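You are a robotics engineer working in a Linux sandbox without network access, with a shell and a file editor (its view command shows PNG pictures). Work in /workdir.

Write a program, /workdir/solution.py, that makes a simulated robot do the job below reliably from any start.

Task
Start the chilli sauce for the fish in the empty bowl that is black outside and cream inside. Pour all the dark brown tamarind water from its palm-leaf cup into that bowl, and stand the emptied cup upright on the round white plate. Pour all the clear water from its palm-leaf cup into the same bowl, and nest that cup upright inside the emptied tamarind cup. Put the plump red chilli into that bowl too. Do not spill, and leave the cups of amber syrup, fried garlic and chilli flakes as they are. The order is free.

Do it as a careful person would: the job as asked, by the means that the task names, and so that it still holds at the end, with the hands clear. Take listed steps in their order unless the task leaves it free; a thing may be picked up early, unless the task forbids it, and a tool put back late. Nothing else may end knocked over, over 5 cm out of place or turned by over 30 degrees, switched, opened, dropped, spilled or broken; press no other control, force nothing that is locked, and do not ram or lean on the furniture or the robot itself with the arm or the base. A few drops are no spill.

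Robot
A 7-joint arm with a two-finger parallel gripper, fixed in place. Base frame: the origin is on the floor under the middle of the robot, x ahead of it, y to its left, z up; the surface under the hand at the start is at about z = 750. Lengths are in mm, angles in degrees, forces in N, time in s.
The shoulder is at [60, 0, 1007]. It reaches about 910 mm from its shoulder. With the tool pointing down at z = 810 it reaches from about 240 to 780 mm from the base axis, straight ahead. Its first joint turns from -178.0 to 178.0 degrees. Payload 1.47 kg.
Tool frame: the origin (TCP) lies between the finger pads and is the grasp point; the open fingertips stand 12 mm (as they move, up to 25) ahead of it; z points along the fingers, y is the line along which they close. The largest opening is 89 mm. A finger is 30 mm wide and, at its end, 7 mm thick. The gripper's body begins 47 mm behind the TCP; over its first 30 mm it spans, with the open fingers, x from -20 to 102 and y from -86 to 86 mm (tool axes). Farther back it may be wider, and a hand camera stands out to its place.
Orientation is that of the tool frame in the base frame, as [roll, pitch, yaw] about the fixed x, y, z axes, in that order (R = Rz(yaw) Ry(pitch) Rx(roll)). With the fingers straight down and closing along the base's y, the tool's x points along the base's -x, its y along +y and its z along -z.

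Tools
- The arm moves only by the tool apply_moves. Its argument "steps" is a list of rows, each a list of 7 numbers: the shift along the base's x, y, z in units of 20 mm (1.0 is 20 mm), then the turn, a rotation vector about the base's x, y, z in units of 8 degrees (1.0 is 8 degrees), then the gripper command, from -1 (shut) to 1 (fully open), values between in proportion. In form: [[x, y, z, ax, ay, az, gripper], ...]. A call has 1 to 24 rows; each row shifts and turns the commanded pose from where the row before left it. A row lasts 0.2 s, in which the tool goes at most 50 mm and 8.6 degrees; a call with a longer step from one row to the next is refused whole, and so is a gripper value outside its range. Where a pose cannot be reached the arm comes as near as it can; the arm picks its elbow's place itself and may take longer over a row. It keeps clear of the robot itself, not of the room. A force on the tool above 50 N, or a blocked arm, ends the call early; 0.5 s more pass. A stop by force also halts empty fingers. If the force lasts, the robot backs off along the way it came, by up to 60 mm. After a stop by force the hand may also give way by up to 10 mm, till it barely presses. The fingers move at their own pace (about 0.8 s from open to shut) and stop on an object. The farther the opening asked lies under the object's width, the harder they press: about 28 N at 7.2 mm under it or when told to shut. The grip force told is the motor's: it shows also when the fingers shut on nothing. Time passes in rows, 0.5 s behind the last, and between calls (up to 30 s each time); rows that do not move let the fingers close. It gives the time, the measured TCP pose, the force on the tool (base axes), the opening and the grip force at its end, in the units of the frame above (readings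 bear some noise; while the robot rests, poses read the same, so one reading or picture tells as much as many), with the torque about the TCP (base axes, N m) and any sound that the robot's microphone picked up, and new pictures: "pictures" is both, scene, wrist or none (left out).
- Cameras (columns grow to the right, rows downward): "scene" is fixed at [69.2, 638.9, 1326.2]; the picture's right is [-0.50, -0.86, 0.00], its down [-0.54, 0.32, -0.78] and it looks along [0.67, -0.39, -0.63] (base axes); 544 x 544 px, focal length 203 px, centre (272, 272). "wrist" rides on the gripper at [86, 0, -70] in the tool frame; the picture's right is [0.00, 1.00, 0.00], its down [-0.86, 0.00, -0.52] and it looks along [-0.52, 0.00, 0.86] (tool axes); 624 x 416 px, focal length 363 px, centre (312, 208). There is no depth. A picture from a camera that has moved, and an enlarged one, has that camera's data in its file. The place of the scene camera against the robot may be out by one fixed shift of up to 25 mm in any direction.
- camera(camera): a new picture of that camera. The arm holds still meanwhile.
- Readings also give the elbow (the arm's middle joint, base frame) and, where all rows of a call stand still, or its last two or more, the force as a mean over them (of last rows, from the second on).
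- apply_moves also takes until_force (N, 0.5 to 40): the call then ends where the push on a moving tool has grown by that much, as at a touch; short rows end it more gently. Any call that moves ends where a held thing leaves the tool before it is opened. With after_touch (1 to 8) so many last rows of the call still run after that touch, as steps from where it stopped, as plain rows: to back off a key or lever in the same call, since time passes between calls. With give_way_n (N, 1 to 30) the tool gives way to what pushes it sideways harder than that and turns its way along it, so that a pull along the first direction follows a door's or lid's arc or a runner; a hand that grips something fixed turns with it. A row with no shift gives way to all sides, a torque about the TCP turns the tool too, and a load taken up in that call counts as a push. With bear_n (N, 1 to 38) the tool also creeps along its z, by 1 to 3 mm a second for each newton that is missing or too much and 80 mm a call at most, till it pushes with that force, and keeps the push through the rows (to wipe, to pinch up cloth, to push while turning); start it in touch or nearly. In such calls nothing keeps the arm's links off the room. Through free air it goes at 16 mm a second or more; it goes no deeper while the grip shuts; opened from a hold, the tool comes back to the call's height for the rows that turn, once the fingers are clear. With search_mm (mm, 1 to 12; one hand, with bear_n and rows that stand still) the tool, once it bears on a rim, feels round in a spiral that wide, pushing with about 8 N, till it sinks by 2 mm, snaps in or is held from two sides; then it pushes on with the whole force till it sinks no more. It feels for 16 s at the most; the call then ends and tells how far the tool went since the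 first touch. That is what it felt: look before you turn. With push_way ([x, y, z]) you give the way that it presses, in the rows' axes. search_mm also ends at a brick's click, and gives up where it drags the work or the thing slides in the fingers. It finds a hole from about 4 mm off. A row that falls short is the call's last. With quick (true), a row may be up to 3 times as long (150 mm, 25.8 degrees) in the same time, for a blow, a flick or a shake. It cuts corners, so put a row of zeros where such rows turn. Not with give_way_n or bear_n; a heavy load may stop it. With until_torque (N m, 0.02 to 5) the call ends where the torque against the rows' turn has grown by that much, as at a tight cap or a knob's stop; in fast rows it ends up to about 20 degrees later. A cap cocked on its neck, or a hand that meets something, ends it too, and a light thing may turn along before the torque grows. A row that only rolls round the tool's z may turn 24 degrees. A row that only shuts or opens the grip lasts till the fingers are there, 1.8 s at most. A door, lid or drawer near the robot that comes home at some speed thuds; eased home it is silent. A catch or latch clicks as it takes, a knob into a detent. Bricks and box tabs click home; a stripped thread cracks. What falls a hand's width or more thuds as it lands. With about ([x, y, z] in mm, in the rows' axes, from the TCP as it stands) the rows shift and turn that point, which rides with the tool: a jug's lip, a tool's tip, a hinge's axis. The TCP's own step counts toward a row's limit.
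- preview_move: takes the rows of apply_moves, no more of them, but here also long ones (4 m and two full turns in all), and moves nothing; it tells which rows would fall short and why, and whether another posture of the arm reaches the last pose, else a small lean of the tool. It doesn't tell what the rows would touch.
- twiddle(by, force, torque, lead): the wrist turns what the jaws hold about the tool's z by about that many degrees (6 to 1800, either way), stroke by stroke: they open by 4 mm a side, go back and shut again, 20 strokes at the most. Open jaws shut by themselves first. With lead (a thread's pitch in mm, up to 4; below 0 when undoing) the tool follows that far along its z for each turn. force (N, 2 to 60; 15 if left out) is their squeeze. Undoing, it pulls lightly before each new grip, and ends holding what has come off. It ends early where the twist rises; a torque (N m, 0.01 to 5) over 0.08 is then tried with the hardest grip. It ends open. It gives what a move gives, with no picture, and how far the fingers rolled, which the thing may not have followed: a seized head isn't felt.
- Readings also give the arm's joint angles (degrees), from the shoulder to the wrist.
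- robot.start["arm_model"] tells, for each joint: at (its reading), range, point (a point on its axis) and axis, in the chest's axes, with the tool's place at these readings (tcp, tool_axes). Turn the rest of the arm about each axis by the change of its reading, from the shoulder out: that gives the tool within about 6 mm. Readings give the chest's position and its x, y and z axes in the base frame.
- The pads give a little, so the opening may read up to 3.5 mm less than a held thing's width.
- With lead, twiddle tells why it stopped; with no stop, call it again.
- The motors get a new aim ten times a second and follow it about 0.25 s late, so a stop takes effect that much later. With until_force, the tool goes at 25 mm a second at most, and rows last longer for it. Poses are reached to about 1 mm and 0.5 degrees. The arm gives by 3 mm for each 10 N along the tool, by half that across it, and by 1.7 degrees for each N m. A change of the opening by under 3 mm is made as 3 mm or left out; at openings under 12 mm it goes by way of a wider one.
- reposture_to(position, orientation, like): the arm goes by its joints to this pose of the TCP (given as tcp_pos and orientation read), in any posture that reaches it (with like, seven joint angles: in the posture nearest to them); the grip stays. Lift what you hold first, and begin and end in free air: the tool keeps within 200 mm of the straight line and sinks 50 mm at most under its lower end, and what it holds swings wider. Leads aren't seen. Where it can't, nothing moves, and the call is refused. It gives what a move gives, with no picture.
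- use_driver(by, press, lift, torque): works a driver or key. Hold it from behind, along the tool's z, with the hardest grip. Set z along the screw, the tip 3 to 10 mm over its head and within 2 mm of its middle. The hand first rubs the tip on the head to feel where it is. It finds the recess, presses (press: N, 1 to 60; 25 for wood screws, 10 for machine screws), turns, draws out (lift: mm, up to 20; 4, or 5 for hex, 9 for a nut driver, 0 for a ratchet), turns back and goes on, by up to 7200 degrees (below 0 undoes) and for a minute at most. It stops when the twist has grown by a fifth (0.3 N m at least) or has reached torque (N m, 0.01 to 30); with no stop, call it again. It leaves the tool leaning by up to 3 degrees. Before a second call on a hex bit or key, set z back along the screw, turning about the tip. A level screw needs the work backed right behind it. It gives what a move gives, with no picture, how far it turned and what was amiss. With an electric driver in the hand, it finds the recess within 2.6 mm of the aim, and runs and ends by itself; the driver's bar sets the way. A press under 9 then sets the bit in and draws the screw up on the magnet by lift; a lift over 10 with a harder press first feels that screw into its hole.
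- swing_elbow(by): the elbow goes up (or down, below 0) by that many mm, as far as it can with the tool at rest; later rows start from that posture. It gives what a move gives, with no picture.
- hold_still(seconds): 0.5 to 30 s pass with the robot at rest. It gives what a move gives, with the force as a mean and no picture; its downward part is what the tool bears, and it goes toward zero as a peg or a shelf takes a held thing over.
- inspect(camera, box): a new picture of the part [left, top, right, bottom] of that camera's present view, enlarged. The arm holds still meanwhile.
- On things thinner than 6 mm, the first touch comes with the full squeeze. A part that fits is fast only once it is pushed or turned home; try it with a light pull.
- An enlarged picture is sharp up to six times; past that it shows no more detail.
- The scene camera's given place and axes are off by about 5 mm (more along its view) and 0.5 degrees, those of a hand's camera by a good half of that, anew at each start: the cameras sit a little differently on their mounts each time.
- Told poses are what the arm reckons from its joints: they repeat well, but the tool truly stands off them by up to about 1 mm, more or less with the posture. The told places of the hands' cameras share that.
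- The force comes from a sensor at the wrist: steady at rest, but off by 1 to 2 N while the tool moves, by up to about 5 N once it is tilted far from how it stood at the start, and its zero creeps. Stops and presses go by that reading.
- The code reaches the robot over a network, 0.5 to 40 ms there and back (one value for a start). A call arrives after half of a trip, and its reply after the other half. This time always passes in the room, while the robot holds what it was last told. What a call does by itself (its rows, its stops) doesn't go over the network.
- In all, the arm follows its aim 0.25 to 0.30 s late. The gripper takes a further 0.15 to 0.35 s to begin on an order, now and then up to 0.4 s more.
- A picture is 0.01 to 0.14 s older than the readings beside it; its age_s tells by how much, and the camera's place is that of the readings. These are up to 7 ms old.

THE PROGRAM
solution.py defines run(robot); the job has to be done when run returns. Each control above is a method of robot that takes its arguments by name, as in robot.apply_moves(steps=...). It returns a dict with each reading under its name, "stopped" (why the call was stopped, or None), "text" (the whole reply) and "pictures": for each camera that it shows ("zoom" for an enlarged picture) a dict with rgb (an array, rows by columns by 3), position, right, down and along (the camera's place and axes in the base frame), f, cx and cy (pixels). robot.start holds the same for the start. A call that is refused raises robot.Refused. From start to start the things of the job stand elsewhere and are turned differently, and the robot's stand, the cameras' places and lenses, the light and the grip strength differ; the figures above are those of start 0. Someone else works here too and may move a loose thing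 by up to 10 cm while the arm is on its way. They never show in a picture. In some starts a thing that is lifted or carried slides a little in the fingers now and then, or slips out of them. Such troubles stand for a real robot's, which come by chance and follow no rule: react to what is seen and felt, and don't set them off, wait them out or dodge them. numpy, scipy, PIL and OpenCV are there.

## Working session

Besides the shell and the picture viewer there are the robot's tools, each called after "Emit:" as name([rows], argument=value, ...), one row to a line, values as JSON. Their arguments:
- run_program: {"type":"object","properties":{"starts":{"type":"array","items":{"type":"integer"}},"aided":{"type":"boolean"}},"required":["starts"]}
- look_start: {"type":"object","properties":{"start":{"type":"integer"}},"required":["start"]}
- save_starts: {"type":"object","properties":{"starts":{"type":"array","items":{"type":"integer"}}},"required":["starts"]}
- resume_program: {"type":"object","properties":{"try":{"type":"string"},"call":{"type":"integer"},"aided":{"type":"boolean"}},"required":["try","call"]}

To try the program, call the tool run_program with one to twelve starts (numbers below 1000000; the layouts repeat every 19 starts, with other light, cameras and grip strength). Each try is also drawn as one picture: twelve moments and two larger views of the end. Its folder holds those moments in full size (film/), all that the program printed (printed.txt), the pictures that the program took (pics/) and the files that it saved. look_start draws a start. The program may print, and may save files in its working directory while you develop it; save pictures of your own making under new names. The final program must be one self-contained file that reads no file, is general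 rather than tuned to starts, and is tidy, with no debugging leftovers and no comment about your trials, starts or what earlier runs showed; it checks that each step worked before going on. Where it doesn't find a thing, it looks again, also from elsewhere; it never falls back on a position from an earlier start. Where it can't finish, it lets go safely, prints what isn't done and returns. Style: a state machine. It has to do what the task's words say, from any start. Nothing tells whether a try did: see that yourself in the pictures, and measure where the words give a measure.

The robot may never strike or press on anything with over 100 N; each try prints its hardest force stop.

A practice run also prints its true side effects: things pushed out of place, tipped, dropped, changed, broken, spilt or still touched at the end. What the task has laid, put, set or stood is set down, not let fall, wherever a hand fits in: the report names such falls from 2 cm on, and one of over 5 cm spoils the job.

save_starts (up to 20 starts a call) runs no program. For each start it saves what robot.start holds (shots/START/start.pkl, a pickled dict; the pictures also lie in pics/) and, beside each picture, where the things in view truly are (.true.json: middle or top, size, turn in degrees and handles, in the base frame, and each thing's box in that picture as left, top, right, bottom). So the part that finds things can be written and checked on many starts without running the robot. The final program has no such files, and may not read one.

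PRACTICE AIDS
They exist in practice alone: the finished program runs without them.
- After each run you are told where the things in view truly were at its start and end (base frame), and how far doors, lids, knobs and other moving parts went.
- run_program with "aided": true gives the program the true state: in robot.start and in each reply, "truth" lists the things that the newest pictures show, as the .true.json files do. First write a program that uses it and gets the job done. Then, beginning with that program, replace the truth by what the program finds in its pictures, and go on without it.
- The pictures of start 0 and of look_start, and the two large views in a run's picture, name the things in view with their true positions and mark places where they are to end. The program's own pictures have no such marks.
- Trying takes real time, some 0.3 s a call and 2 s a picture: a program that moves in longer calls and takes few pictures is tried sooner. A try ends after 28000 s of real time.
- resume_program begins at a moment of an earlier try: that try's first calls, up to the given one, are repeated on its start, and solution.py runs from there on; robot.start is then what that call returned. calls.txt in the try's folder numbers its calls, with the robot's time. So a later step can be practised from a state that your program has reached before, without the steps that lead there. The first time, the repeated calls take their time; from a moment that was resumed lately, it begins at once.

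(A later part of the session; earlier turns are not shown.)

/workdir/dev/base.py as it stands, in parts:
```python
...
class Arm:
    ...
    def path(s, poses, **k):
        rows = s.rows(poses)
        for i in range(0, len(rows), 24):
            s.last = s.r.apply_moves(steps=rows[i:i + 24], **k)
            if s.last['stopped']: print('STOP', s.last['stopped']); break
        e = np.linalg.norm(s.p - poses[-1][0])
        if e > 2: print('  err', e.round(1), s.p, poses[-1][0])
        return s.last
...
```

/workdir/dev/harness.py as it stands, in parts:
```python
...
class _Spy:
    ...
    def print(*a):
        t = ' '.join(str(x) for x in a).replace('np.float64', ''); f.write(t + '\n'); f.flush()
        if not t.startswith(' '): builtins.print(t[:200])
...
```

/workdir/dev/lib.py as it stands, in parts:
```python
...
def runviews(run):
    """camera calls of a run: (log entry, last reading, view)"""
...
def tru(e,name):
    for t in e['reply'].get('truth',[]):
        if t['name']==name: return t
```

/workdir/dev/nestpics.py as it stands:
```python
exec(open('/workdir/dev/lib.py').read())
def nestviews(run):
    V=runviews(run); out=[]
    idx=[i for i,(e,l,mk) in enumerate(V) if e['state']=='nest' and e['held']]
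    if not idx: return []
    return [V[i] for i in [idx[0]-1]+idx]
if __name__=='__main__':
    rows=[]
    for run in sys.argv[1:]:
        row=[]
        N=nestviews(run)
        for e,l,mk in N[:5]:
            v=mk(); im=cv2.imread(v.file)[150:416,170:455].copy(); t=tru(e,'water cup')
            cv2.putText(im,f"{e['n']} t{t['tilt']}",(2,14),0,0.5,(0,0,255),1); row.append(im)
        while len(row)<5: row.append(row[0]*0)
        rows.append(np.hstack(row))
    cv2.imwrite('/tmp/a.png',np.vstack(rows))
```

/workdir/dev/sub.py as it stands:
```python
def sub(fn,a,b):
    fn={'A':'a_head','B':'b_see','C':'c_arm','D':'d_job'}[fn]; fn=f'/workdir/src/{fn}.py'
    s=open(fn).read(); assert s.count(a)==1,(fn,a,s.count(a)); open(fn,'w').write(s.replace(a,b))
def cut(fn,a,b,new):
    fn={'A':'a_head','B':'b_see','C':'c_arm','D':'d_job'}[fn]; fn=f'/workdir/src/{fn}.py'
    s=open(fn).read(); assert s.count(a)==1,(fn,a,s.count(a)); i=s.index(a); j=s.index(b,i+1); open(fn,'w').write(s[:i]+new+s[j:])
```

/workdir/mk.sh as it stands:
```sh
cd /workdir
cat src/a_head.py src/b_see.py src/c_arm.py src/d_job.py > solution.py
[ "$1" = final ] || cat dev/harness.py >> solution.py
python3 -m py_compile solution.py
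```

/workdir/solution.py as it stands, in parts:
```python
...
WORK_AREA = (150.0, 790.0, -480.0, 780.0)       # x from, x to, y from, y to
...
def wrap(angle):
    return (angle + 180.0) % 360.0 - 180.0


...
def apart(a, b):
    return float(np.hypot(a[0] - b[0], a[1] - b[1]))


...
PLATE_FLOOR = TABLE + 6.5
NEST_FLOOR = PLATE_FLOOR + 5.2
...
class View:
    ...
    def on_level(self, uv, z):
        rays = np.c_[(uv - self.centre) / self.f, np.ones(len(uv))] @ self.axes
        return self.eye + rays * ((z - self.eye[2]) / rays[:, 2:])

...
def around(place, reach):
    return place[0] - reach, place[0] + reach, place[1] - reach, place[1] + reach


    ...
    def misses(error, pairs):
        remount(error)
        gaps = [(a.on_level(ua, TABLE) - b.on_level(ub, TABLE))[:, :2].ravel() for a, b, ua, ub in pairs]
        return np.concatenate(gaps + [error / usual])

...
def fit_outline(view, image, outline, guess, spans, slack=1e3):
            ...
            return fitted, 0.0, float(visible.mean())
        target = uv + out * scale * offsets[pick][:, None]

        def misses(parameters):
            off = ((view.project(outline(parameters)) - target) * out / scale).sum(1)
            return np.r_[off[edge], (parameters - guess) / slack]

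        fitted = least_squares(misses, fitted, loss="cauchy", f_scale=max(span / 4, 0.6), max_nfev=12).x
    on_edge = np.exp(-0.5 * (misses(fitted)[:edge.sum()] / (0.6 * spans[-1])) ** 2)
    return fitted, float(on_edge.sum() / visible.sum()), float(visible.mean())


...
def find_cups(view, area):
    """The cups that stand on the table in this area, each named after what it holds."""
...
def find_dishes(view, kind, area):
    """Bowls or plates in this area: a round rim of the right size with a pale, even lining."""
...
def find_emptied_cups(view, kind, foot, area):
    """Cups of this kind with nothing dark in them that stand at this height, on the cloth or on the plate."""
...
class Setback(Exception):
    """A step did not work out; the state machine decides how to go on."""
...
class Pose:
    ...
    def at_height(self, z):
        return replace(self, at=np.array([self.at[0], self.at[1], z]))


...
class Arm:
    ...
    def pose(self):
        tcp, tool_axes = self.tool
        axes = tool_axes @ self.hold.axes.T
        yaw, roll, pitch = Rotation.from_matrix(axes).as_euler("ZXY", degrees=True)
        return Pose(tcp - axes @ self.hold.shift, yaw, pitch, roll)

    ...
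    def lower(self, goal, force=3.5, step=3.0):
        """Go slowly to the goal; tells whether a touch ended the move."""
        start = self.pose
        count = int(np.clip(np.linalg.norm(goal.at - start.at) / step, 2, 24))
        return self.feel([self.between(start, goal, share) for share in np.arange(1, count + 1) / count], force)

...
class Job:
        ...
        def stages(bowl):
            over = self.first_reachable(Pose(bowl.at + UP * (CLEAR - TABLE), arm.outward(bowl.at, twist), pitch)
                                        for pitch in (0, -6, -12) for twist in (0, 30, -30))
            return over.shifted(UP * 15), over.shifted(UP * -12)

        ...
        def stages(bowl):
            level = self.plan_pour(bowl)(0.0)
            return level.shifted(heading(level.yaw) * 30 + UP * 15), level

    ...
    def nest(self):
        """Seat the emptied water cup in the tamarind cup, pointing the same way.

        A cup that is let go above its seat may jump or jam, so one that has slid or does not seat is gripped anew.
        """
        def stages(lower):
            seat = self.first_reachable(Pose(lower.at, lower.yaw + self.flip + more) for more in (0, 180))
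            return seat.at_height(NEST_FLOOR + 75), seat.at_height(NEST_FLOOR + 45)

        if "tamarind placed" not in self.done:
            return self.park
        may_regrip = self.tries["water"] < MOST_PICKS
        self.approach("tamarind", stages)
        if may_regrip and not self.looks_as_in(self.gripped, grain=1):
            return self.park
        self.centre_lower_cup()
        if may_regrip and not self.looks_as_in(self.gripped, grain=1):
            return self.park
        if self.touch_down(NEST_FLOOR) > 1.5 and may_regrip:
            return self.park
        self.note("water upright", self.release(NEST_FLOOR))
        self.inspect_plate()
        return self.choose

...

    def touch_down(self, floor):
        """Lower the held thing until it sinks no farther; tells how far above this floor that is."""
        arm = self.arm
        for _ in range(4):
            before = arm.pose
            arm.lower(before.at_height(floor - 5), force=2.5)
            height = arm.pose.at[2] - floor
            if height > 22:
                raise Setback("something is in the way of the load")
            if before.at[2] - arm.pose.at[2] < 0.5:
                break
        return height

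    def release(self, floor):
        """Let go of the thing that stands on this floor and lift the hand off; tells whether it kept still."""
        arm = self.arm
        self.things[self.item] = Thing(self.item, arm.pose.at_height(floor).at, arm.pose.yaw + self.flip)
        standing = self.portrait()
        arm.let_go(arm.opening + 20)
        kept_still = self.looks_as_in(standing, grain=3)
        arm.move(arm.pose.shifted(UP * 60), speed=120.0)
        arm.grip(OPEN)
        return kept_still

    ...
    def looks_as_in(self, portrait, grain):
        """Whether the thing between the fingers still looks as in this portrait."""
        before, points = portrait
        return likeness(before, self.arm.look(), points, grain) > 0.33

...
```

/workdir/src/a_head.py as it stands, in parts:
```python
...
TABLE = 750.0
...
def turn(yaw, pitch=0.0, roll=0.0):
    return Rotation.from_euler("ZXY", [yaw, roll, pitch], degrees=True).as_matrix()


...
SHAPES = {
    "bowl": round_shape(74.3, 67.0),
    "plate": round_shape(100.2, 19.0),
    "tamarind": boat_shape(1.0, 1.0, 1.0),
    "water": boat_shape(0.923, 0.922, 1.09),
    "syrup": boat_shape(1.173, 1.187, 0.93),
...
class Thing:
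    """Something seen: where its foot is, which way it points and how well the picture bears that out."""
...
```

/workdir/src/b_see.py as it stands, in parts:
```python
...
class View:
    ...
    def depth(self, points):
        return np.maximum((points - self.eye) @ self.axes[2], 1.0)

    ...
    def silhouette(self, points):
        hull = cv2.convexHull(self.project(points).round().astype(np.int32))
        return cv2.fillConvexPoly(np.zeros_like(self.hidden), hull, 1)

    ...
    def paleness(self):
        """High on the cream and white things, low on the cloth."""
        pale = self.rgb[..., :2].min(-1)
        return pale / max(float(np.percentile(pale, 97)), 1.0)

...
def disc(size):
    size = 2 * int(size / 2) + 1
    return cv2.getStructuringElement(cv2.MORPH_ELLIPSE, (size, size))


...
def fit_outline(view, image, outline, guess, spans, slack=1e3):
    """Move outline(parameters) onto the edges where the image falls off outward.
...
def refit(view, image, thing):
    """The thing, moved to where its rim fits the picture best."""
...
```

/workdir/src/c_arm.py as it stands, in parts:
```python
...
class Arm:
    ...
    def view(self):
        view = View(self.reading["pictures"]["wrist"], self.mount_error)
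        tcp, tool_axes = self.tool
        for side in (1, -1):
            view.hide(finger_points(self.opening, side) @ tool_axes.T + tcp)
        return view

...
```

Emit:
resume_program(try="062_start1", call=110, aided=true)

```text
start 1: the program ran to its end; ended at 347 s after 125 calls; force stops 0; side effects: none; picture: runs/067_start1/film.png
truly, at the start (base frame, mm): tamarind cup middle [620.0, 214.0, 772.0], turned 5.0 degrees; cereal bowl middle [321.0, -62.0, 784.0], turned -139.0 degrees; side plate middle [405.0, 219.0, 760.0], turned 116.0 degrees; water cup middle [542.0, 16.0, 774.0], turned 175.0 degrees; plump red chilli middle [592.0, -196.0, 759.0], turned -3.0 degrees; cap middle [637.0, 521.0, 1034.0], turned -90.0 degrees; fish sauce bottle middle [637.0, 521.0, 895.0], turned -90.0 degrees; garlic cup middle [625.0, 370.0, 770.0], turned 28.0 degrees
truly, at the end (base frame, mm): tamarind cup middle [405.0, 221.0, 778.0], turned 122.0 degrees; cereal bowl middle [321.0, -62.0, 784.0], turned -139.0 degrees; side plate middle [405.0, 219.0, 760.0], turned 116.0 degrees; water cup middle [483.0, 50.0, 774.0], turned -173.0 degrees; plump red chilli middle [323.0, -63.0, 772.0], turned -6.0 degrees; palm syrup cup middle [662.0, -46.0, 770.0], turned -110.0 degrees; garlic cup middle [625.0, 370.0, 770.0], turned 28.0 degrees; small banana leaf middle [772.0, 255.0, 771.0], its own corners [[714.0, 347.0, 775.0], [714.0, 170.0, 774.0], [828.0, 165.0, 770.0], [838.0, 341.0, 770.0]], 100% lying open; crispy fried fish middle [813.0, 250.0, 788.0], turned -95.0 degrees; sugar bowl middle [753.0, -204.0, 778.0], turned -97.0 degrees; chopping board middle [790.0, 256.0, 760.0], turned -91.0 degrees; dark wooden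 spoon middle [826.0, -92.0, 764.0], turned -82.0 degrees; large banana leaf middle [807.0, -144.0, 754.0], its own corners [[711.0, 6.0, 778.0], [718.0, -303.0, 764.0], [910.0, -295.0, 750.0], [899.0, 14.0, 770.0]], 100% lying open; kitchen paper middle [812.0, 245.0, 773.0], its own corners [[750.0, 380.0, 781.0], [727.0, 123.0, 785.0], [875.0, 109.0, 774.0], [897.0, 366.0, 789.0]], 100% lying open
(0, 0, 0, 46, 0) (-0.2,0.7,-22.0 y0 t0) (-0.3,-0.3,-22.2 y0 t0) (-0.9,-0.2,-21.8 y0 t0) 59.2
(-9, 0, 0, 46, 0) (9.4,0.1,-21.9 y0 t0) (9.3,-0.2,-22.1 y0 t0) (8.6,0.2,-22.2 y0 t0) 59.2
(-6, 0, 0, 46, 0) (6.2,-0.4,-22.0 y0 t0) (6.3,-0.3,-22.2 y0 t0) (6.6,-0.4,-22.2 y0 t0) 59.2
(-3, 0, 0, 46, 0) (2.4,0.3,-21.7 y0 t0) (2.7,0.3,-22.2 y-1 t1) (2.3,0.5,-22.6 y-1 t1) 59.2
(0, 0, 0, 46, 0) (0.0,0.1,-22.5 y0 t0) (-0.1,0.2,-22.6 y0 t0) (-0.5,0.1,-22.8 y0 t0) 59.2
(3, 0, 0, 46, 0) (-2.6,0.2,-21.9 y0 t0) (-2.6,0.2,-22.1 y0 t0) (-3.0,-0.0,-21.6 y0 t0) 59.2
(6, 0, 0, 46, 0) (-6.4,0.2,-21.9 y0 t0) (-6.4,-0.6,-22.2 y1 t0) (-6.4,-0.1,-22.0 y0 t0) 59.2
(9, 0, 0, 46, 0) (-9.2,0.2,-22.4 y0 t0) (-8.9,-0.1,-22.5 y0 t0) (-9.5,0.0,-22.3 y0 t0) 59.2
(0, -3, 0, 46, 0) (-0.4,3.3,-21.6 y0 t0) (-0.8,0.2,-21.9 y0 t0) (-0.5,0.3,-21.9 y0 t0) 59.2
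(0, -1.5, 0, 46, 0) (0.3,1.0,-22.1 y0 t0) (0.3,-0.0,-22.3 y0 t0) (0.2,0.6,-22.0 y0 t0) 59.2
(0, 1.5, 0, 46, 0) (-0.4,-0.9,-22.5 y0 t0) (-1.3,0.3,-22.7 y0 t0) (-0.3,-0.3,-22.8 y0 t0) 59.2
(0, 3, 0, 46, 0) (0.3,-2.0,-21.6 y0 t0) (0.4,-0.2,-22.1 y0 t0) (0.2,-0.3,-21.4 y0 t0) 59.2
(0, 0, -5, 46, 0) (-0.3,0.2,-22.3 y5 t0) (-0.3,0.1,-22.5 y5 t0) (0.6,-0.7,-22.8 y5 t0) 58.8
(0, 0, 5, 46, 0) (0.2,-0.0,-22.3 y-4 t0) (0.2,-0.1,-22.4 y-4 t0) (-0.1,0.0,-22.1 y-4 t0) 59.2
(0, 0, 0, 44, 0) (-0.0,-0.9,-19.8 y0 t0) (0.1,0.1,-20.0 y0 t0) (-0.3,-0.5,-20.5 y0 t0) 59.2
(0, 0, 0, 42, 0) (0.3,-0.3,-18.0 y0 t0) (-0.6,-0.5,-18.3 y0 t0) (-1.0,0.3,-18.2 y0 t0) 58.8
(0, 0, 0, 40, 0) (0.3,0.3,-16.1 y0 t0) (0.5,0.0,-16.4 y0 t0) (0.4,-0.2,-16.3 y0 t0) 58.8
(0, 0, 0, 36, 0) (0.1,0.3,-11.9 y0 t0) (0.1,0.1,-13.1 y0 t0) (0.1,0.2,-13.4 y0 t0) 58.8
(0, 0, 0, 46, 1) (-0.6,0.1,-22.4 y0 t0) (-0.5,0.1,-22.5 y0 t0) (0.0,0.1,-22.4 y0 t0) 59.2
(0, 2, 0, 46, 1) (0.5,-2.0,-22.3 y0 t0) (-0.3,0.1,-22.6 y0 t0) (-0.6,-0.5,-22.9 y0 t0) 59.2
```

```bash
cd /workdir && cat > dev/pivot.py <<'E'
import sys,glob,cv2,json,numpy as np
def band(im):
    g=np.log(im[...,1].astype(np.float32)+10); return cv2.GaussianBlur(g,(0,0),1)-cv2.GaussianBlur(g,(0,0),3)
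def shift(a,b,box,play=14):
    x0,y0,x1,y1=box; y1=min(y1,416-play)
    m=cv2.matchTemplate(b[y0-play:y1+play,x0-play:x1+play],a[y0:y1,x0:x1],cv2.TM_CCOEFF_NORMED)
    i,j=np.unravel_index(m.argmax(),m.shape); return '%3d %3d %.2f(%.2f)'%(j-play,i-play,m.max(),m[play,play])
sheet=[]
for run in sys.argv[1:]:
    C=[(int(l.split()[0]),l.split()[-1]) for l in open(run+'/calls.txt')]
    cams=[n for n,k in C if k=='camera']; fs=sorted(glob.glob(run+'/pics/*_wrist.png'))[1:]; F=dict(zip(cams,fs))
    z={n:json.load(open(F[n][:-3]+'json'))['position'][2] for n in cams if n in F}
    c=[(a,b,d) for a,b,d in zip(cams,cams[1:],cams[2:]) if d in z and 872<z[b]<886 and 1<z[a]-z[b]<6 and abs(z[d]-z[b])<1.5]
    if not c: print(run,'none'); continue
    a,b,d=c[-1]; A,B,D=(cv2.imread(F[n]) for n in (a,b,d))
    print('%-22s'%run[5:],b,'dz %.1f'%(z[a]-z[b]),'| touch floor',shift(band(A),band(B),(262,235,362,320)),'| release floor',shift(band(B),band(D),(262,235,362,320)))
E
python3 dev/pivot.py runs/057_* runs/058_* runs/059_* runs/062_* runs/036_* runs/038_*
```

```text
057_start312           128 dz 4.3 | touch floor   0   0 0.92(0.92) | release floor   0   0 0.86(0.86)
057_start313           161 dz 4.3 | touch floor   0   0 0.84(0.84) | release floor   0   0 0.81(0.81)
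runs/057_start314 none
057_start315           127 dz 4.5 | touch floor   0   0 0.95(0.95) | release floor   0   0 0.89(0.89)
057_start316           157 dz 4.2 | touch floor   0   0 0.77(0.77) | release floor   0   0 0.70(0.70)
057_start317           124 dz 3.6 | touch floor   0   0 0.91(0.91) | release floor   2   0 0.74(0.40)
057_start318           126 dz 3.7 | touch floor   0  -4 0.69(0.45) | release floor   0   0 0.85(0.85)
057_start319           124 dz 4.4 | touch floor   0   1 0.43(0.43) | release floor   0   0 0.62(0.62)
057_start320           164 dz 3.3 | touch floor   0   0 0.92(0.92) | release floor   0   0 0.83(0.83)
057_start321           125 dz 3.7 | touch floor   0   0 0.83(0.83) | release floor   0   0 0.76(0.76)
057_start322           126 dz 3.6 | touch floor   0   0 0.63(0.63) | release floor   0   0 0.54(0.54)
057_start323           126 dz 4.2 | touch floor   0   0 0.89(0.89) | release floor   0   0 0.75(0.75)
058_start123456        124 dz 3.0 | touch floor   0   0 0.57(0.57) | release floor   0   0 0.60(0.60)
058_start271828        229 dz 5.1 | touch floor   0   0 0.79(0.79) | release floor   0   0 0.75(0.75)
058_start314159        124 dz 4.6 | touch floor   0   0 0.60(0.60) | release floor   0   0 0.76(0.76)
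058_start402113        127 dz 4.0 | touch floor   0   0 0.92(0.92) | release floor   0   0 0.88(0.88)
058_start48211         184 dz 3.9 | touch floor   0   0 0.86(0.86) | release floor   0   0 0.79(0.79)
058_start555001        137 dz 2.9 | touch floor   0   0 0.82(0.82) | release floor   0   0 0.72(0.72)
058_start618033        158 dz 3.5 | touch floor   0   0 0.95(0.95) | release floor   0   0 0.80(0.80)
058_start707106        133 dz 3.8 | touch floor   0   0 0.93(0.93) | release floor   0  -1 0.82(0.79)
058_start811957        181 dz 3.1 | touch floor   0   0 0.96(0.96) | release floor   0   0 0.89(0.89)
058_start900210        130 dz 3.7 | touch floor   0   0 0.79(0.79) | release floor   1   0 0.71(0.67)
058_start90377         148 dz 3.4 | touch floor   0   0 0.99(0.99) | release floor   1  -4 0.72(0.03)
058_start987654        130 dz 4.4 | touch floor   0   0 0.80(0.80) | release floor   0   0 0.70(0.70)
059_start48211         128 dz 4.2 | touch floor   0   0 0.84(0.84) | release floor   0   0 0.74(0.74)
059_start811957        125 dz 3.6 | touch floor   0   0 0.96(0.96) | release floor   0   0 0.90(0.90)
062_start1             124 dz 2.2 | touch floor  -1   7 0.65(0.36) | release floor  -3   2 0.15(0.05)
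062_start11            138 dz 4.6 | touch floor   0   0 0.96(0.96) | release floor   0   0 0.88(0.88)
062_start16            126 dz 3.4 | touch floor   0   0 0.93(0.93) | release floor   0   0 0.84(0.84)
062_start26            134 dz 3.9 | touch floor   0   0 0.96(0.96) | release floor   0   0 0.86(0.86)
062_start27            176 dz 3.7 | touch floor   0   0 0.81(0.81) | release floor   0   0 0.78(0.78)
062_start46            130 dz 4.3 | touch floor   0   0 0.91(0.91) | release floor   0   0 0.81(0.81)
062_start7             125 dz 3.8 | touch floor   0   4 0.71(0.43) | release floor   0   0 0.79(0.79)
062_start8             129 dz 3.7 | touch floor   0   0 0.73(0.73) | release floor   2  -2 0.50(0.22)
036_start200           156 dz 3.6 | touch floor   0   0 0.83(0.83) | release floor   0   0 0.88(0.88)
036_start212           125 dz 4.2 | touch floor   0   0 0.85(0.85) | release floor  -1   0 0.64(0.58)
036_start213           217 dz 3.8 | touch floor   0   0 0.85(0.85) | release floor   1   1 0.76(0.60)
036_start214           133 dz 3.8 | touch floor   0   0 0.45(0.45) | release floor   0   0 0.65(0.65)
036_start215           138 dz 4.3 | touch floor   0   0 0.76(0.76) | release floor   0   0 0.74(0.74)
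036_start216           124 dz 4.4 | touch floor   0   0 0.91(0.91) | release floor   0   0 0.78(0.78)
036_start217           165 dz 3.6 | touch floor   0   0 0.91(0.91) | release floor   0   0 0.89(0.89)
036_start218           155 dz 3.4 | touch floor   0   0 0.96(0.96) | release floor   0   0 0.85(0.85)
036_start219           124 dz 3.5 | touch floor   0   0 0.70(0.70) | release floor  -1   0 0.59(0.55)
036_start220           124 dz 4.4 | touch floor   0   0 0.94(0.94) | release floor   0   0 0.88(0.88)
036_start221           124 dz 3.1 | touch floor   0   0 0.96(0.96) | release floor   0   0 0.85(0.85)
runs/036_start222 none
038_start300           124 dz 4.2 | touch floor   0   0 0.87(0.87) | release floor   0   0 0.77(0.77)
038_start301           125 dz 4.4 | touch floor   0   0 0.97(0.97) | release floor   0   0 0.90(0.90)
runs/038_start302 none
038_start303           125 dz 4.2 | touch floor   0   0 0.85(0.85) | release floor   0   0 0.75(0.75)
038_start304           152 dz 3.5 | touch floor   0   0 0.90(0.90) | release floor   0   0 0.85(0.85)
038_start305           145 dz 3.7 | touch floor   0   0 0.97(0.97) | release floor   0   0 0.87(0.87)
038_start306           130 dz 4.4 | touch floor   0   0 0.96(0.96) | release floor   0   0 0.84(0.84)
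038_start307           131 dz 3.5 | touch floor   0   3 0.64(0.55) | release floor   1  -8 0.60(0.24)
038_start308           125 dz 3.9 | touch floor   0   0 0.87(0.87) | release floor   0   0 0.81(0.81)
038_start309           124 dz 3.9 | touch floor   0   0 0.89(0.89) | release floor   0   0 0.81(0.81)
038_start310           132 dz 4.0 | touch floor   0   0 0.97(0.97) | release floor   0   0 0.90(0.90)
038_start311           155 dz 3.4 | touch floor   0   0 0.93(0.93) | release floor   0   0 0.82(0.82)
```

```bash
cd /workdir && cat dev/lib.py; cat dev/slid.py; ls runs/*/log.pkl | sed 's/_start.*//' | uniq -c
```

```text
import sys,json,pickle,glob,time
for f in ('a_head','b_see','c_arm'): exec(open(f'/workdir/src/{f}.py').read())
np.set_printoptions(suppress=True, precision=2, linewidth=170)
def loadpic(base):
    d=json.load(open(base+'.json')); d['rgb']=np.ascontiguousarray(cv2.imread(base+'.png')[:,:,::-1]); return d
def toolpose(pic):
    r,d,a=[np.array(pic[k]) for k in ('right','down','along')]
    s,c=0.5185,0.855
    R=np.stack([-c*d-s*a,r,-s*d+c*a],1); return np.array(pic['position'])-R@CAMERA,R
def runviews(run):
    """camera calls of a run: (log entry, last reading, view)"""
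    L=pickle.load(open(run+'/log.pkl','rb'))
    fs=sorted(glob.glob(run+'/pics/*_wrist.png'))[1:]
    out=[]; last=dict(tcp_pos=[0,0,3000.],orientation=[0,0,0],width=88); k=0
    for e in L:
        if 'tcp_pos' in e['reply']: last=e['reply']
        if e['name']=='camera':
            def mkv(f=fs[k],last=last,e=e):
                pic=loadpic(f[:-4]); v=View(pic,L[-1]['err'])
                tcp=np.array(last['tcp_pos']); R=Rotation.from_euler('xyz',last['orientation'],degrees=True).as_matrix()
                if tcp[2]==3000: tcp,R=toolpose(pic)
                for s in (1,-1): v.hide(finger_points(last['width'],s)@R.T+tcp)
                v.tool=(tcp,R); v.file=f
                return v
            out.append((e,last,mkv)); k+=1
    return out
def tru(e,name):
    for t in e['reply'].get('truth',[]):
        if t['name']==name: return t
__name__='x'; exec(open('/workdir/dev/nestpics.py').read())
def pose_of(e,l):
    tcp=np.array(l['tcp_pos']); R=Rotation.from_euler('xyz',l['orientation'],degrees=True).as_matrix()
    ax=R@e['hold'][1].T; return tcp-ax@e['hold'][0],ax
def feats(v,mode):
    im=np.log(v.rgb[...,1]+10) if mode==0 else np.log((v.rgb[...,0]+10)/(v.rgb[...,2]+10))
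    return cv2.GaussianBlur(im,(0,0),1.0)-cv2.GaussianBlur(im,(0,0),3.0)
def shift(v0,v1,pts,mode):
    mask=cv2.fillConvexPoly(np.zeros_like(v0.hidden),cv2.convexHull(v0.project(pts).round().astype(np.int32)),1)
    mask=cv2.erode(mask&(1-v0.hidden),disc(9))[12:-12,12:-12]
    a,b=feats(v0,mode),feats(v1,mode)
    m=cv2.matchTemplate(b,a[12:-12,12:-12],cv2.TM_CCORR_NORMED,mask=mask.astype(np.float32))
    u,w=np.unravel_index(m.argmax(),m.shape)
    return '%d,%d %.2f'%(u-12,w-12,m[12,12])
for run in sys.argv[1:]:
    N=nestviews(run)
    if len(N)<4: continue
    e,l,mk=N[0]; v0=mk(); at,ax=pose_of(e,l)
    pts=(SHAPES['water'].rim*(0.95,0.9,1)@turn(e['flip']).T)@ax.T+at
    e1,l1,mk=N[-1] ; v1=mk()
    print(run[5:],int(e['flip']),'tilt',tru(e,'water cup')['tilt'],tru(e1,'water cup')['tilt'],'|',shift(v0,v1,pts,0),'|',shift(v0,v1,pts,1),'| touch',N[-1][1]['tcp_pos'][2],'grip',l['tcp_pos'][2])
      2 runs/006
      4 runs/010
     10 runs/011
     10 runs/012
      4 runs/023
      3 runs/024
     12 runs/025
     12 runs/036
      1 runs/037
      2 runs/059
      8 runs/062
```

```bash
cd /workdir && cat > dev/pivot2.py <<'E'
exec(open('/workdir/dev/lib.py').read())
def pose_of(e,l):
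    tcp=np.array(l['tcp_pos']); R=Rotation.from_euler('xyz',l['orientation'],degrees=True).as_matrix()
    ax=R@e['hold'][1].T; return tcp-ax@e['hold'][0],ax
def sh(before,after,points,play=12,g=1):
    inner = np.s_[play:before.hidden.shape[0] - play, play:before.hidden.shape[1] - play]
    mask = cv2.erode(before.silhouette(points) & (1 - before.hidden), disc(10)).astype(np.float32)
    shades = [np.log(view.rgb[..., 1] + 10) for view in (before, after)]
    then, now = (cv2.GaussianBlur(s, (0, 0), g) - cv2.GaussianBlur(s, (0, 0), 3*g) for s in shades)
    m=cv2.matchTemplate(now, then[inner], cv2.TM_CCORR_NORMED, mask=mask[inner])
    i,j=np.unravel_index(m.argmax(),m.shape); return '%2d,%2d %.2f/%.2f'%(j-play,i-play,m.max(),m[play,play])
for run in sys.argv[1:]:
    V=runviews(run); grip=None; seq=[]
    for e,l,mk in V:
        if e['item']=='water' and e['state']=='pick' and e['held']: grip=(e,l,mk); seq=[]
        elif e['state']=='nest' and e['held']: seq.append((e,l,mk))
        elif seq:
            e0,l0,m0=grip; at,ax=pose_of(e0,l0); rim=SHAPES['water'].rim@turn(e0['flip']).T; v0=m0()
            whole=(rim*(.95,.9,1))@ax.T+at; floor=(rim*(.62,.8,.1))@ax.T+at
            print('%-18s'%run[5:],'%3d'%e0['flip'],' | '.join(sh(v0,s[2](),whole)+'  '+sh(v0,s[2](),floor) for s in seq[-2:]),'tilt',(tru(seq[-1][0],'water cup') or {}).get('tilt'))
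            seq=[]
E
python3 dev/pivot2.py runs/062_* runs/059_* runs/036_* runs/025_* runs/024_* runs/023_* runs/012_* runs/011_* 2>&1 | cut -c1-150
```

```text
062_start1           0  0, 0 0.53/0.53   1, 0 0.80/0.80 |  0, 7 0.42/0.16  -4,-3 0.35/-0.03 tilt None
062_start11        180  0, 0 0.62/0.62   0, 0 0.72/0.72 |  0, 0 0.62/0.62   0, 0 0.72/0.72 tilt None
062_start16          0  0, 0 0.57/0.57   0, 0 0.71/0.71 |  0, 0 0.57/0.57   0, 1 0.55/0.54 tilt None
062_start26          0  0, 0 0.61/0.61   0, 0 0.76/0.76 |  0, 0 0.61/0.61   0, 0 0.67/0.67 tilt None
062_start27        180  0, 0 0.67/0.67   0, 0 0.79/0.79 |  0, 0 0.68/0.68   0, 0 0.79/0.79 tilt None
062_start46        180  0, 0 0.70/0.70   0, 0 0.77/0.77 |  0, 0 0.70/0.70   0, 0 0.78/0.78 tilt None
062_start7           0  0, 0 0.52/0.52   0, 0 0.59/0.59 |  0, 4 0.47/0.08  -2,-9 0.41/-0.20 tilt None
062_start8         180  0, 0 0.62/0.62   0, 0 0.73/0.73 |  0, 0 0.62/0.62   0, 0 0.72/0.72 tilt None
059_start48211     180  0, 0 0.70/0.70   0, 0 0.80/0.80 |  0, 0 0.69/0.69   0, 0 0.79/0.79 tilt None
059_start811957    180  1, 0 0.67/0.67   1, 0 0.80/0.80 |  0, 0 0.68/0.68   0, 0 0.80/0.80 tilt None
036_start200       180  1, 4 0.37/-0.04   3, 5 0.45/-0.14 |  1, 4 0.37/-0.04   3, 5 0.45/-0.14 tilt 5
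036_start200       180  0, 0 0.69/0.69   0, 0 0.80/0.80 |  0, 0 0.64/0.64   0, 0 0.79/0.79 tilt 1
036_start212       180  0, 0 0.64/0.64   0, 0 0.76/0.76 |  0, 0 0.65/0.65   0, 0 0.77/0.77 tilt 0
036_start213       180  0, 0 0.66/0.66   0, 0 0.76/0.76 |  2, 5 0.45/-0.05   3, 5 0.54/-0.06 tilt 6
036_start213       180  3, 4 0.40/-0.02   4, 4 0.52/-0.04 |  3, 4 0.40/-0.02   4, 4 0.52/-0.03 tilt 2
036_start213       180 -3, 3 0.50/0.19  -4, 3 0.60/0.21 | -3, 3 0.50/0.19  -4, 3 0.60/0.21 tilt 5
036_start213       180  0, 0 0.67/0.67   0, 0 0.77/0.77 |  0, 0 0.66/0.66   0, 0 0.76/0.76 tilt 1
036_start214         0  0, 0 0.45/0.45   0, 0 0.68/0.68 |  0,-1 0.33/0.32   1, 1 0.49/0.47 tilt 0
036_start215         0  0, 0 0.58/0.58   1, 1 0.46/0.42 |  0, 0 0.58/0.58   1, 1 0.43/0.34 tilt 1
036_start216         0  0, 0 0.43/0.43   0, 0 0.67/0.67 |  0, 0 0.43/0.43   0, 0 0.56/0.56 tilt 0
036_start217       180  0, 0 0.71/0.71   0, 0 0.83/0.83 | -8, 4 0.44/0.03  -8, 4 0.51/0.03 tilt 6
036_start217       180  0, 0 0.74/0.74   0, 0 0.84/0.84 |  0, 0 0.75/0.75   0, 0 0.85/0.85 tilt 0
036_start218         0 -3, 5 0.36/0.08  -4, 2 0.28/0.11 | -3, 5 0.36/0.08  -4, 2 0.29/0.11 tilt 4
036_start218         0  0, 0 0.60/0.60  -1, 0 0.61/0.61 |  0, 0 0.59/0.59   1, 1 0.60/0.55 tilt 0
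036_start219       180  0, 0 0.62/0.62   0, 0 0.74/0.74 |  0, 0 0.62/0.62   0, 0 0.75/0.75 tilt 0
036_start220       180  0, 0 0.70/0.70   0, 0 0.81/0.81 |  0, 0 0.70/0.70   0, 0 0.81/0.81 tilt 0
036_start221         0  0, 0 0.49/0.49   0, 0 0.71/0.71 |  0, 0 0.48/0.48   0, 0 0.54/0.54 tilt 1
025_start200       180  0, 0 0.73/0.73   0, 0 0.83/0.83 |  0, 1 0.68/0.67   0, 1 0.80/0.76 tilt 1
025_start201       180  0, 0 0.55/0.55   1, 0 0.67/0.67 |  0, 0 0.53/0.53   1, 0 0.67/0.66 tilt 0
025_start202         0  0, 0 0.61/0.61   0, 0 0.80/0.80 |  0, 0 0.59/0.59   0, 0 0.61/0.61 tilt 1
025_start203         0  0, 0 0.46/0.46   0, 0 0.77/0.77 |  0, 0 0.44/0.44   0, 0 0.59/0.59 tilt 0
025_start204       180  0, 0 0.71/0.71   0, 0 0.83/0.83 |  0, 0 0.71/0.71   0, 0 0.83/0.83 tilt 0
025_start205         0  0, 0 0.55/0.55   0, 0 0.81/0.81 |  0, 0 0.56/0.56   0, 0 0.68/0.68 tilt 0
025_start206         0  0, 0 0.56/0.56   0, 0 0.69/0.69 |  0, 0 0.56/0.56   1, 1 0.50/0.45 tilt 0
025_start207         0  0, 0 0.60/0.60   0, 0 0.77/0.77 |  0, 0 0.60/0.60   0, 0 0.62/0.62 tilt 0
025_start208       180  0, 0 0.74/0.74   0, 0 0.82/0.82 |  0, 0 0.64/0.64   0, 0 0.69/0.69 tilt 1
025_start209         0  0, 0 0.56/0.56   0, 0 0.79/0.79 |  0, 0 0.56/0.56   1, 0 0.61/0.61 tilt 0
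025_start210         0  0, 0 0.64/0.64   0, 0 0.83/0.83 |  0, 0 0.63/0.63   0, 0 0.38/0.38 tilt 0
025_start211       180  0, 0 0.68/0.68   0, 0 0.81/0.81 |  0, 0 0.67/0.67   0, 0 0.81/0.81 tilt 0
024_start1           0  0, 0 0.59/0.59   0, 0 0.85/0.85 |  0, 0 0.60/0.60   0, 0 0.67/0.67 tilt 1
024_start14          0  0, 0 0.63/0.63   0, 0 0.77/0.77 |  0, 0 0.52/0.52   0, 0 0.72/0.72 tilt 0
023_start11        180  0, 0 0.64/0.64   0, 0 0.75/0.75 |  0, 0 0.56/0.56   0, 0 0.72/0.72 tilt 0
023_start17          0 -5, 3 0.20/0.02  12, 1 0.26/0.13 | -5, 4 0.21/0.03  10, 2 0.32/0.06 tilt 6
023_start17          0  1, 5 0.31/-0.05  -3, 4 0.43/-0.16 |  1, 5 0.31/-0.06  -2, 4 0.46/-0.19 tilt 4
023_start17          0  0, 7 0.18/-0.05  -6, 5 0.46/-0.08 |  1, 7 0.18/-0.06  -6, 5 0.48/-0.09 tilt 5
023_start17          0  0, 0 0.69/0.69   0, 0 0.78/0.78 |  0, 0 0.69/0.69   0, 0 0.61/0.61 tilt 0
023_start3         180  0, 0 0.66/0.66   0, 0 0.77/0.77 |  0, 0 0.67/0.67   0, 0 0.77/0.77 tilt 0
023_start9           0  0, 0 0.47/0.47   0, 0 0.64/0.64 |  0, 0 0.49/0.49   0, 0 0.66/0.66 tilt 0
012_start11        180  3, 3 0.60/0.08   4, 3 0.69/0.05 |  4, 3 0.54/0.07   4, 3 0.63/0.04 tilt 4
012_start13          0  0, 0 0.71/0.71   0, 0 0.68/0.68 |  0,-5 0.34/0.05   1,11 0.44/0.26 tilt 3
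012_start14        180  0, 0 0.69/0.69   0, 0 0.80/0.80 |  0, 0 0.70/0.70   0, 0 0.81/0.81 tilt 0
012_start15          0  0, 0 0.64/0.64   0, 0 0.57/0.57 |  0, 0 0.62/0.62   0, 0 0.67/0.67 tilt 0
012_start16          0  0, 0 0.61/0.61   0, 0 0.58/0.58 |  0, 0 0.60/0.60   0, 0 0.67/0.67 tilt 0
012_start17          0 -3, 5 0.29/-0.07  10, 3 0.47/-0.05 | -3, 5 0.33/-0.06  -12,-3 0.40/-0.17 tilt 5
012_start18        180  0, 0 0.70/0.70   0, 0 0.79/0.79 |  0, 0 0.70/0.70   0, 0 0.79/0.79 tilt 0
012_start3         180  0, 0 0.65/0.65   0, 0 0.77/0.77 |  0, 0 0.64/0.64   0, 0 0.76/0.76 tilt 1
012_start5           0  0, 0 0.54/0.54   0, 0 0.45/0.45 |  0, 0 0.53/0.53   0, 0 0.59/0.59 tilt 0
012_start9           0  3, 8 0.25/-0.02   0, 5 0.28/-0.08 |  3, 8 0.27/-0.06  -5, 4 0.55/-0.22 tilt 4
011_start10        180  0, 0 0.68/0.68   0, 0 0.79/0.79 |  0, 0 0.71/0.71   0, 0 0.81/0.81 tilt 0
011_start11        180  0, 0 0.62/0.62   0, 0 0.70/0.70 |  0, 0 0.65/0.65   0, 0 0.74/0.74 tilt 0
011_start2         180  0, 0 0.73/0.73   0, 0 0.85/0.85 |  0, 0 0.65/0.65   0, 0 0.78/0.78 tilt 1
011_start3         180  8, 7 0.34/-0.08  -10, 4 0.46/-0.15 | -1, 5 0.34/-0.05  -11, 4 0.48/-0.11 tilt 12
011_start4         180  0, 0 0.73/0.73   0, 0 0.83/0.83 |  0, 0 0.74/0.74   0, 0 0.84/0.84 tilt 0
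011_start5           0  0, 0 0.55/0.55   0, 0 0.67/0.67 |  0, 0 0.55/0.55   0, 0 0.56/0.56 tilt 1
011_start6           0  0, 0 0.64/0.64   0, 0 0.60/0.60 |  0, 0 0.65/0.65   0, 0 0.64/0.64 tilt 1
011_start7           0  0, 0 0.52/0.52   0, 0 0.56/0.56 |  0, 0 0.57/0.57   0, 0 0.59/0.59 tilt 0
011_start8         180  0, 0 0.63/0.63   0, 0 0.76/0.76 |  0, 0 0.61/0.61   0, 0 0.73/0.73 tilt 1
011_start9           0  0, 0 0.53/0.53   1, 0 0.53/0.52 |  0, 0 0.45/0.45   1, 0 0.43/0.42 tilt 0
```

```bash
cd /workdir && cat > dev/plate1.py <<'E'
exec(open('/workdir/dev/lib.py').read())
def truth(s):
    d={}
    for f in glob.glob(f'/workdir/shots/{s%19}/pics/*.true.json'):
        for t in json.load(open(f))['things']: d[t['name']]=t
    return d
for run in sys.argv[1:]:
    s=int(run.split('start')[1]); T=truth(s); V=runviews(run); out=[]
    for e,l,mk in V:
        if e['held'] or e['state']=='pick': continue
        v=mk()
        for kind,name in (('plate','side plate'),('bowl','cereal bowl')):
            at=np.array([*T[name]['centre'][:2],TABLE]); sh=SHAPES[kind]
            if v.depth(at)<100: continue
            p,sup,seen=fit_outline(v,v.paleness(),lambda p:sh.rim+(p[0],p[1],TABLE+p[2]),(*at[:2],0),(9.,5.,3.5))
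            if seen>0.9 and sup>0.6:
                f=refit(v,v.paleness(),Thing(kind,at))
                out.append('%s%d:%+.1f(%.2f/%.2f)'%(kind[0],v.depth(at),p[2],f.support,sup))
    print(run[5:],pickle.load(open(run+'/log.pkl','rb'))[-1]['err'][2].round(1),' '.join(out[:9]))
E
python3 dev/plate1.py runs/062_* runs/059_* runs/036_* runs/025_*
```

```text
062_start1 4.0 p411:-0.7(0.99/0.99) p516:-0.9(0.99/0.99) p292:-0.3(0.99/0.99) p293:-0.0(0.99/0.99) b259:+0.6(0.99/0.99) p293:-0.3(0.99/0.99)
062_start11 3.4 b516:-2.3(0.99/0.99) p515:-0.0(0.99/0.99) p295:+0.1(0.99/0.99) p295:+0.2(0.99/0.99) b262:+0.3(0.97/0.98) p294:+0.1(0.99/0.99)
062_start16 0.7 b441:-1.3(0.99/0.99) p519:-0.1(0.99/0.99) p298:+0.6(0.99/0.99) p297:+0.3(0.99/0.99) b264:+0.2(0.98/0.98) p297:+0.5(0.99/0.99)
062_start26 -2.6 b500:+1.6(0.96/0.97) b523:+2.3(0.97/0.98) p300:+0.9(0.98/0.99) p301:+0.9(0.98/0.99) b269:+1.6(0.95/0.98) p300:+1.1(0.98/0.99)
062_start27 -3.9 p478:+3.2(0.97/0.99) p303:+3.6(0.86/0.99) p403:+4.0(0.92/0.99) p302:+3.6(0.86/0.99) p403:+4.0(0.92/0.99) p302:+3.3(0.87/0.99) p403:+4.1(0.91/0.99) b267:+2.9(0.89/1.00) p302:+3.6(0.86/0.99)
062_start46 -3.9 p301:+0.2(0.99/0.99) p301:+0.2(0.99/0.99) b266:+0.3(1.00/1.00) p302:+0.4(0.99/0.99)
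062_start7 3.5 b405:-1.5(0.99/0.99) b516:-1.6(0.98/0.98) p295:+0.8(0.98/0.98) p294:+0.8(0.98/0.98) b263:+1.0(0.96/0.97) p295:+0.4(0.99/0.99)
062_start8 -3.4 p300:+0.5(0.99/0.99) p300:+0.7(0.99/0.99) b265:+0.1(1.00/1.00) p300:+0.5(0.99/0.99)
059_start48211 0.2 p297:-0.4(0.99/0.99) p296:-0.4(0.99/0.99) b261:-0.1(1.00/1.00) p295:-0.2(0.99/0.99)
059_start811957 -4.5 b408:-0.5(0.99/0.99) b525:-1.3(0.99/0.99) p524:+1.0(0.99/0.99) p302:+0.8(0.99/0.99) p303:+0.7(0.99/0.99) b269:+1.3(0.97/0.99) p302:+0.9(0.99/0.99)
036_start200 -2.7 b529:-1.6(0.99/0.99) b523:-2.4(0.99/0.99) p523:-1.3(0.99/0.99) p300:+0.1(0.99/0.99) p301:-0.2(0.99/0.99) b269:-0.4(0.99/0.99) p301:+0.2(0.99/0.99)
036_start212 -2.7 b474:-1.7(0.99/0.99) p523:-1.4(0.99/0.99) p299:-0.9(0.99/0.99) p301:-0.1(0.99/0.99) b264:+0.2(0.98/0.99) p301:+0.1(0.99/0.99)
036_start213 0.3 p430:+0.3(0.99/0.99) p519:+0.2(0.99/0.99) p298:+0.6(0.99/0.99) p298:+0.5(0.99/0.99) b263:+0.5(1.00/1.00) p298:+1.0(0.98/0.99)
036_start214 6.1 p502:+2.6(0.97/0.99) b513:+1.1(0.99/0.99) p516:+3.3(0.96/0.99) p292:+1.8(0.96/0.99) p292:+1.8(0.95/0.99) b258:+1.0(0.98/0.99) p293:+1.8(0.96/0.99)
036_start215 -6.4 b526:-1.2(0.99/0.99) p303:+0.6(0.99/0.99) p303:+0.8(0.99/0.99) b269:+0.7(0.99/0.99) p303:+0.9(0.98/0.99)
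036_start216 -1.3 b466:-2.3(0.99/0.99) b521:-2.9(0.99/0.99) p300:-0.1(0.99/0.99) p300:-0.0(0.99/0.99) b268:-0.6(0.99/0.99) p299:-0.0(0.99/0.99)
036_start217 -1.2 p298:+0.1(0.99/0.99) p297:+0.3(0.99/0.99) b264:-0.2(1.00/1.00) p298:+0.2(0.99/0.99)
036_start218 -0.1 p488:+0.1(0.99/0.99) b537:-0.3(0.99/0.99) p298:-0.0(0.98/0.98) p297:+0.2(0.98/0.98) b266:-0.7(0.98/0.98) p297:-0.0(0.98/0.98)
036_start219 -6.7 b511:+0.2(0.99/0.99) b527:-0.5(0.99/0.99) p527:+1.2(0.99/0.99) p305:+0.8(0.99/0.99) p306:+0.7(0.99/0.99) b274:+0.2(0.98/0.99) p306:+0.9(0.99/0.99)
036_start220 -2.0 b522:-1.0(0.99/0.99) p522:+1.0(0.99/0.99) p301:+0.9(0.98/0.99) p299:+1.0(0.98/0.99) b265:+1.0(0.97/0.96) p300:+0.4(0.99/0.99)
036_start221 -3.9 p578:+0.2(0.99/0.99) b524:-1.8(0.99/0.99) p523:-0.1(0.99/0.99) b526:-0.8(0.99/0.99) p302:-0.0(0.99/0.99) p301:-0.1(0.99/0.99) b270:-0.3(0.99/0.99) p303:+0.3(0.99/0.99)
036_start222 1.8 b543:+5.0(0.94/1.00) b518:-1.0(0.99/0.99) b263:+2.5(0.92/0.99) p294:+2.3(0.93/0.99)
025_start200 -2.9 b529:-1.4(0.98/0.99) b522:-2.2(0.99/0.99) p522:-1.3(0.99/0.99) p301:+0.6(0.99/0.99) p301:+0.2(0.99/0.99) b270:-0.3(0.99/0.99) p301:+0.5(0.99/0.99)
025_start201 -0.8 p565:+1.9(0.98/0.99) b521:-1.6(0.99/0.99) p520:+0.8(0.99/0.99) p299:+1.7(0.96/0.99) p298:+1.3(0.97/0.99) b265:+1.1(0.96/0.97) p299:+0.9(0.98/0.99)
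025_start202 0.4 p515:-1.2(0.99/0.99) b520:-2.9(0.98/0.98) b519:-3.7(0.99/0.99) p520:-1.4(0.99/0.99) b520:-3.6(0.99/0.99) p298:-0.8(0.99/0.99) p297:-0.6(0.99/0.99) b266:-0.9(0.99/0.99) p297:-0.7(0.99/0.99)
025_start203 -5.2 b546:-3.7(0.99/0.99) b525:-3.4(0.98/0.98) p301:-0.8(0.99/0.99) p302:-0.6(0.99/0.99) b271:-0.9(0.99/0.99) p302:-0.6(0.99/0.99)
025_start204 -6.7 p504:+0.5(0.99/0.99) b503:-1.9(0.98/0.99) b527:-1.6(0.99/0.99) p526:+0.7(0.99/0.99) p305:+0.7(0.99/0.99) p305:+0.8(0.98/0.99) b268:+0.5(0.98/0.98) p305:+0.7(0.99/0.99)
025_start205 0.3 b480:-1.2(1.00/1.00) b520:-1.6(0.99/0.99) p521:-0.9(0.99/0.99) b521:-1.6(0.99/0.99) p297:-0.2(0.99/0.99) p297:-0.0(0.99/0.99) b266:-0.3(0.99/0.99) p297:-0.1(0.99/0.99)
025_start206 -6.2 p562:-0.9(0.99/0.99) p526:-0.3(0.99/0.99) p304:-0.6(0.99/0.99) p304:-0.4(0.99/0.99) b270:-0.6(0.96/0.97) p304:-0.3(0.99/0.99)
025_start207 -3.5 p515:-1.2(0.99/0.99) p524:-0.9(0.99/0.99) b523:-2.7(0.99/0.99) p301:-1.3(0.99/0.99) p302:-0.8(0.99/0.99) b269:-0.5(0.97/0.97) p303:-0.9(0.99/0.99)
025_start208 4.1 p488:-0.2(0.99/0.99) b514:-1.4(0.99/0.99) b516:-2.2(0.99/0.99) p515:-0.6(0.99/0.99) p294:+0.1(0.99/0.99) p294:+0.2(0.99/0.99) b259:+0.5(0.98/0.99) p295:+0.0(0.99/0.99)
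025_start209 1.5 b465:-2.8(0.99/0.99) b519:-2.5(0.99/0.99) p295:-0.0(1.00/0.99) p294:-0.3(0.99/0.99) b261:-0.0(0.99/1.00) p294:-0.6(0.99/0.99)
025_start210 3.9 p530:+0.7(0.99/0.99) b486:-1.9(1.00/1.00) p516:-0.7(0.99/0.99) p292:-0.3(0.99/0.99) p292:-0.4(0.99/0.99) b259:-0.4(1.00/0.99) p292:-0.4(0.99/0.99)
025_start211 0.8 p461:+0.7(0.99/0.99) b470:-1.7(0.99/0.99) b520:-0.1(0.99/0.99) p519:+1.6(0.99/0.99) p297:+0.5(0.99/0.99) p297:+0.7(0.99/0.99) b262:+0.7(0.99/0.99) p297:+0.5(0.99/0.99)
```

```bash
cd /workdir && python3 - <<'E'
import sys; sys.path.insert(0,'dev')
from sub import *
sub('B','''    on_edge = np.exp(-0.5 * (misses(fitted)[:edge.sum()] / (0.6 * spans[-1])) ** 2)
''','''    left = misses(fitted)[:edge.sum()]
    left -= np.clip(np.median(left), -1.0, 1.0)     # a slight error in distance shows as one in size
    on_edge = np.exp(-0.5 * (left / (0.6 * spans[-1])) ** 2)
''')
cut('D','''    def touch_down(self, floor):''','''    def release(self, floor):''','''    def touch_down(self, floor):
        """Lower the held thing until it rests, trying again after an early touch; tells its height over the floor."""
        for _ in range(3):
            self.arm.lower(self.arm.pose.at_height(floor - 4), force=2.5, step=1.0)
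            height = self.arm.pose.at[2] - floor
            if height < 0.8:
                break
        if height > 22:
            raise Setback("something is in the way of the load")
        return height

''')
cut('D','''        A cup that is let go above its seat may jump''','''        def stages(lower):''','''        A cup that is let go askew or above its seat may jump, so one that has slid or does not seat is gripped anew.
        """
''')
sub('D','''        if self.touch_down(NEST_FLOOR) > 1.5 and may_regrip:
            return self.park
''','''        seated = self.touch_down(NEST_FLOOR) < 1.5 and self.looks_as_in(self.gripped, grain=1)
        if may_regrip and not seated:
            return self.park
''')
sub('D','''points, grain) > 0.33''','''points, grain) > 0.3''')
E
sh mk.sh final; cat > dev/regress.py <<'E'
import sys,importlib.util
exec(open('/workdir/dev/lib.py').read())
from multiprocessing import Pool
def load(p,n):
    spec=importlib.util.spec_from_file_location(n,p); S=importlib.util.module_from_spec(spec); sys.modules[n]=S; spec.loader.exec_module(S); return S
O=load('/workdir/dev/final_v2.py','O'); N=load('/workdir/solution.py','N')
def det(S,v,e):
    r=[]
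    if e['state']=='survey' or not e['held']:
        r+=S.find_cups(v,WORK_AREA)+S.find_dishes(v,'bowl',WORK_AREA)+S.find_dishes(v,'plate',WORK_AREA)
        if e['state']!='survey' and e['item']!='chilli':
            for k,f,tag in (('tamarind',PLATE_FLOOR,'T'),('water',TABLE,'W')):
                for t in S.find_emptied_cups(v,k,f,around(v.on_level(np.array([[312.,170]]),TABLE)[0],130)): t.kind=tag; r.append(t)
    return r
def one(run):
    out=[]; n=0
    for e,l,mk in runviews(run):
        if e['held']: continue
        v=mk(); a,b=det(O,v,e),det(N,v,e); n+=len(a)
        for X,Y,tag in ((a,b,'LOST'),(b,a,'NEW')):
            for t in X:
                if not any(u.kind==t.kind and apart(u.at,t.at)<1.5 and (t.kind in('bowl','plate') or abs(wrap(u.yaw-t.yaw))<5) for u in Y):
                    out.append('%s %d %s/%s %s %s %s yaw %.0f %.2f/%.2f'%(run[5:],e['n'],e['state'],e['item'],tag,t.kind,t.at[:2].round(),t.yaw,t.support,t.seen))
    return n,out
if __name__=='__main__':
    with Pool(4) as p:
        R=p.map(one,sys.argv[1:])
    print(sum(r[0] for r in R))
    for r in R:
        for o in r[1]: print(o)
E
nproc; time timeout 570 python3 dev/regress.py runs/062_* runs/059_*
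```

```text
2
446
062_start27 71 stand/tamarind NEW plate [360. 321.] yaw 0 0.95/1.00
062_start27 75 stand/tamarind NEW plate [360. 321.] yaw 0 0.96/1.00
062_start27 86 check/tamarind NEW plate [360. 321.] yaw 0 0.95/1.00
062_start27 90 check/tamarind NEW plate [360. 321.] yaw 0 0.94/1.00
062_start27 94 check/tamarind NEW plate [360. 321.] yaw 0 0.94/1.00
062_start27 101 check/tamarind NEW plate [360. 321.] yaw 0 0.93/1.00
062_start27 105 check/tamarind NEW plate [360. 321.] yaw 0 0.95/1.00
062_start27 109 check/tamarind NEW plate [360. 321.] yaw 0 0.95/1.00
062_start27 116 check/tamarind NEW plate [360. 321.] yaw -0 0.94/1.00
062_start27 128 pick/water NEW water [606. 150.] yaw 13 0.70/1.00
062_start27 128 pick/water NEW W [606. 150.] yaw 13 0.70/1.00
062_start27 183 nest/water NEW plate [360. 321.] yaw 0 0.96/1.00
062_start27 187 nest/water NEW plate [360. 321.] yaw 0 0.96/1.00
062_start27 191 nest/water NEW plate [360. 321.] yaw 0 0.94/1.00
062_start8 110 pick/water NEW bowl [394. 287.] yaw -0 0.88/0.38
062_start8 132 nest/water NEW plate [359. 316.] yaw 0 0.87/0.57
059_start48211 6 survey/None LOST garlic [624. 419.] yaw -151 0.92/1.00
059_start48211 6 survey/None NEW garlic [625. 419.] yaw 27 0.93/1.00
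real	5m13.464s
user	10m17.987s
sys	0m2.918s
```

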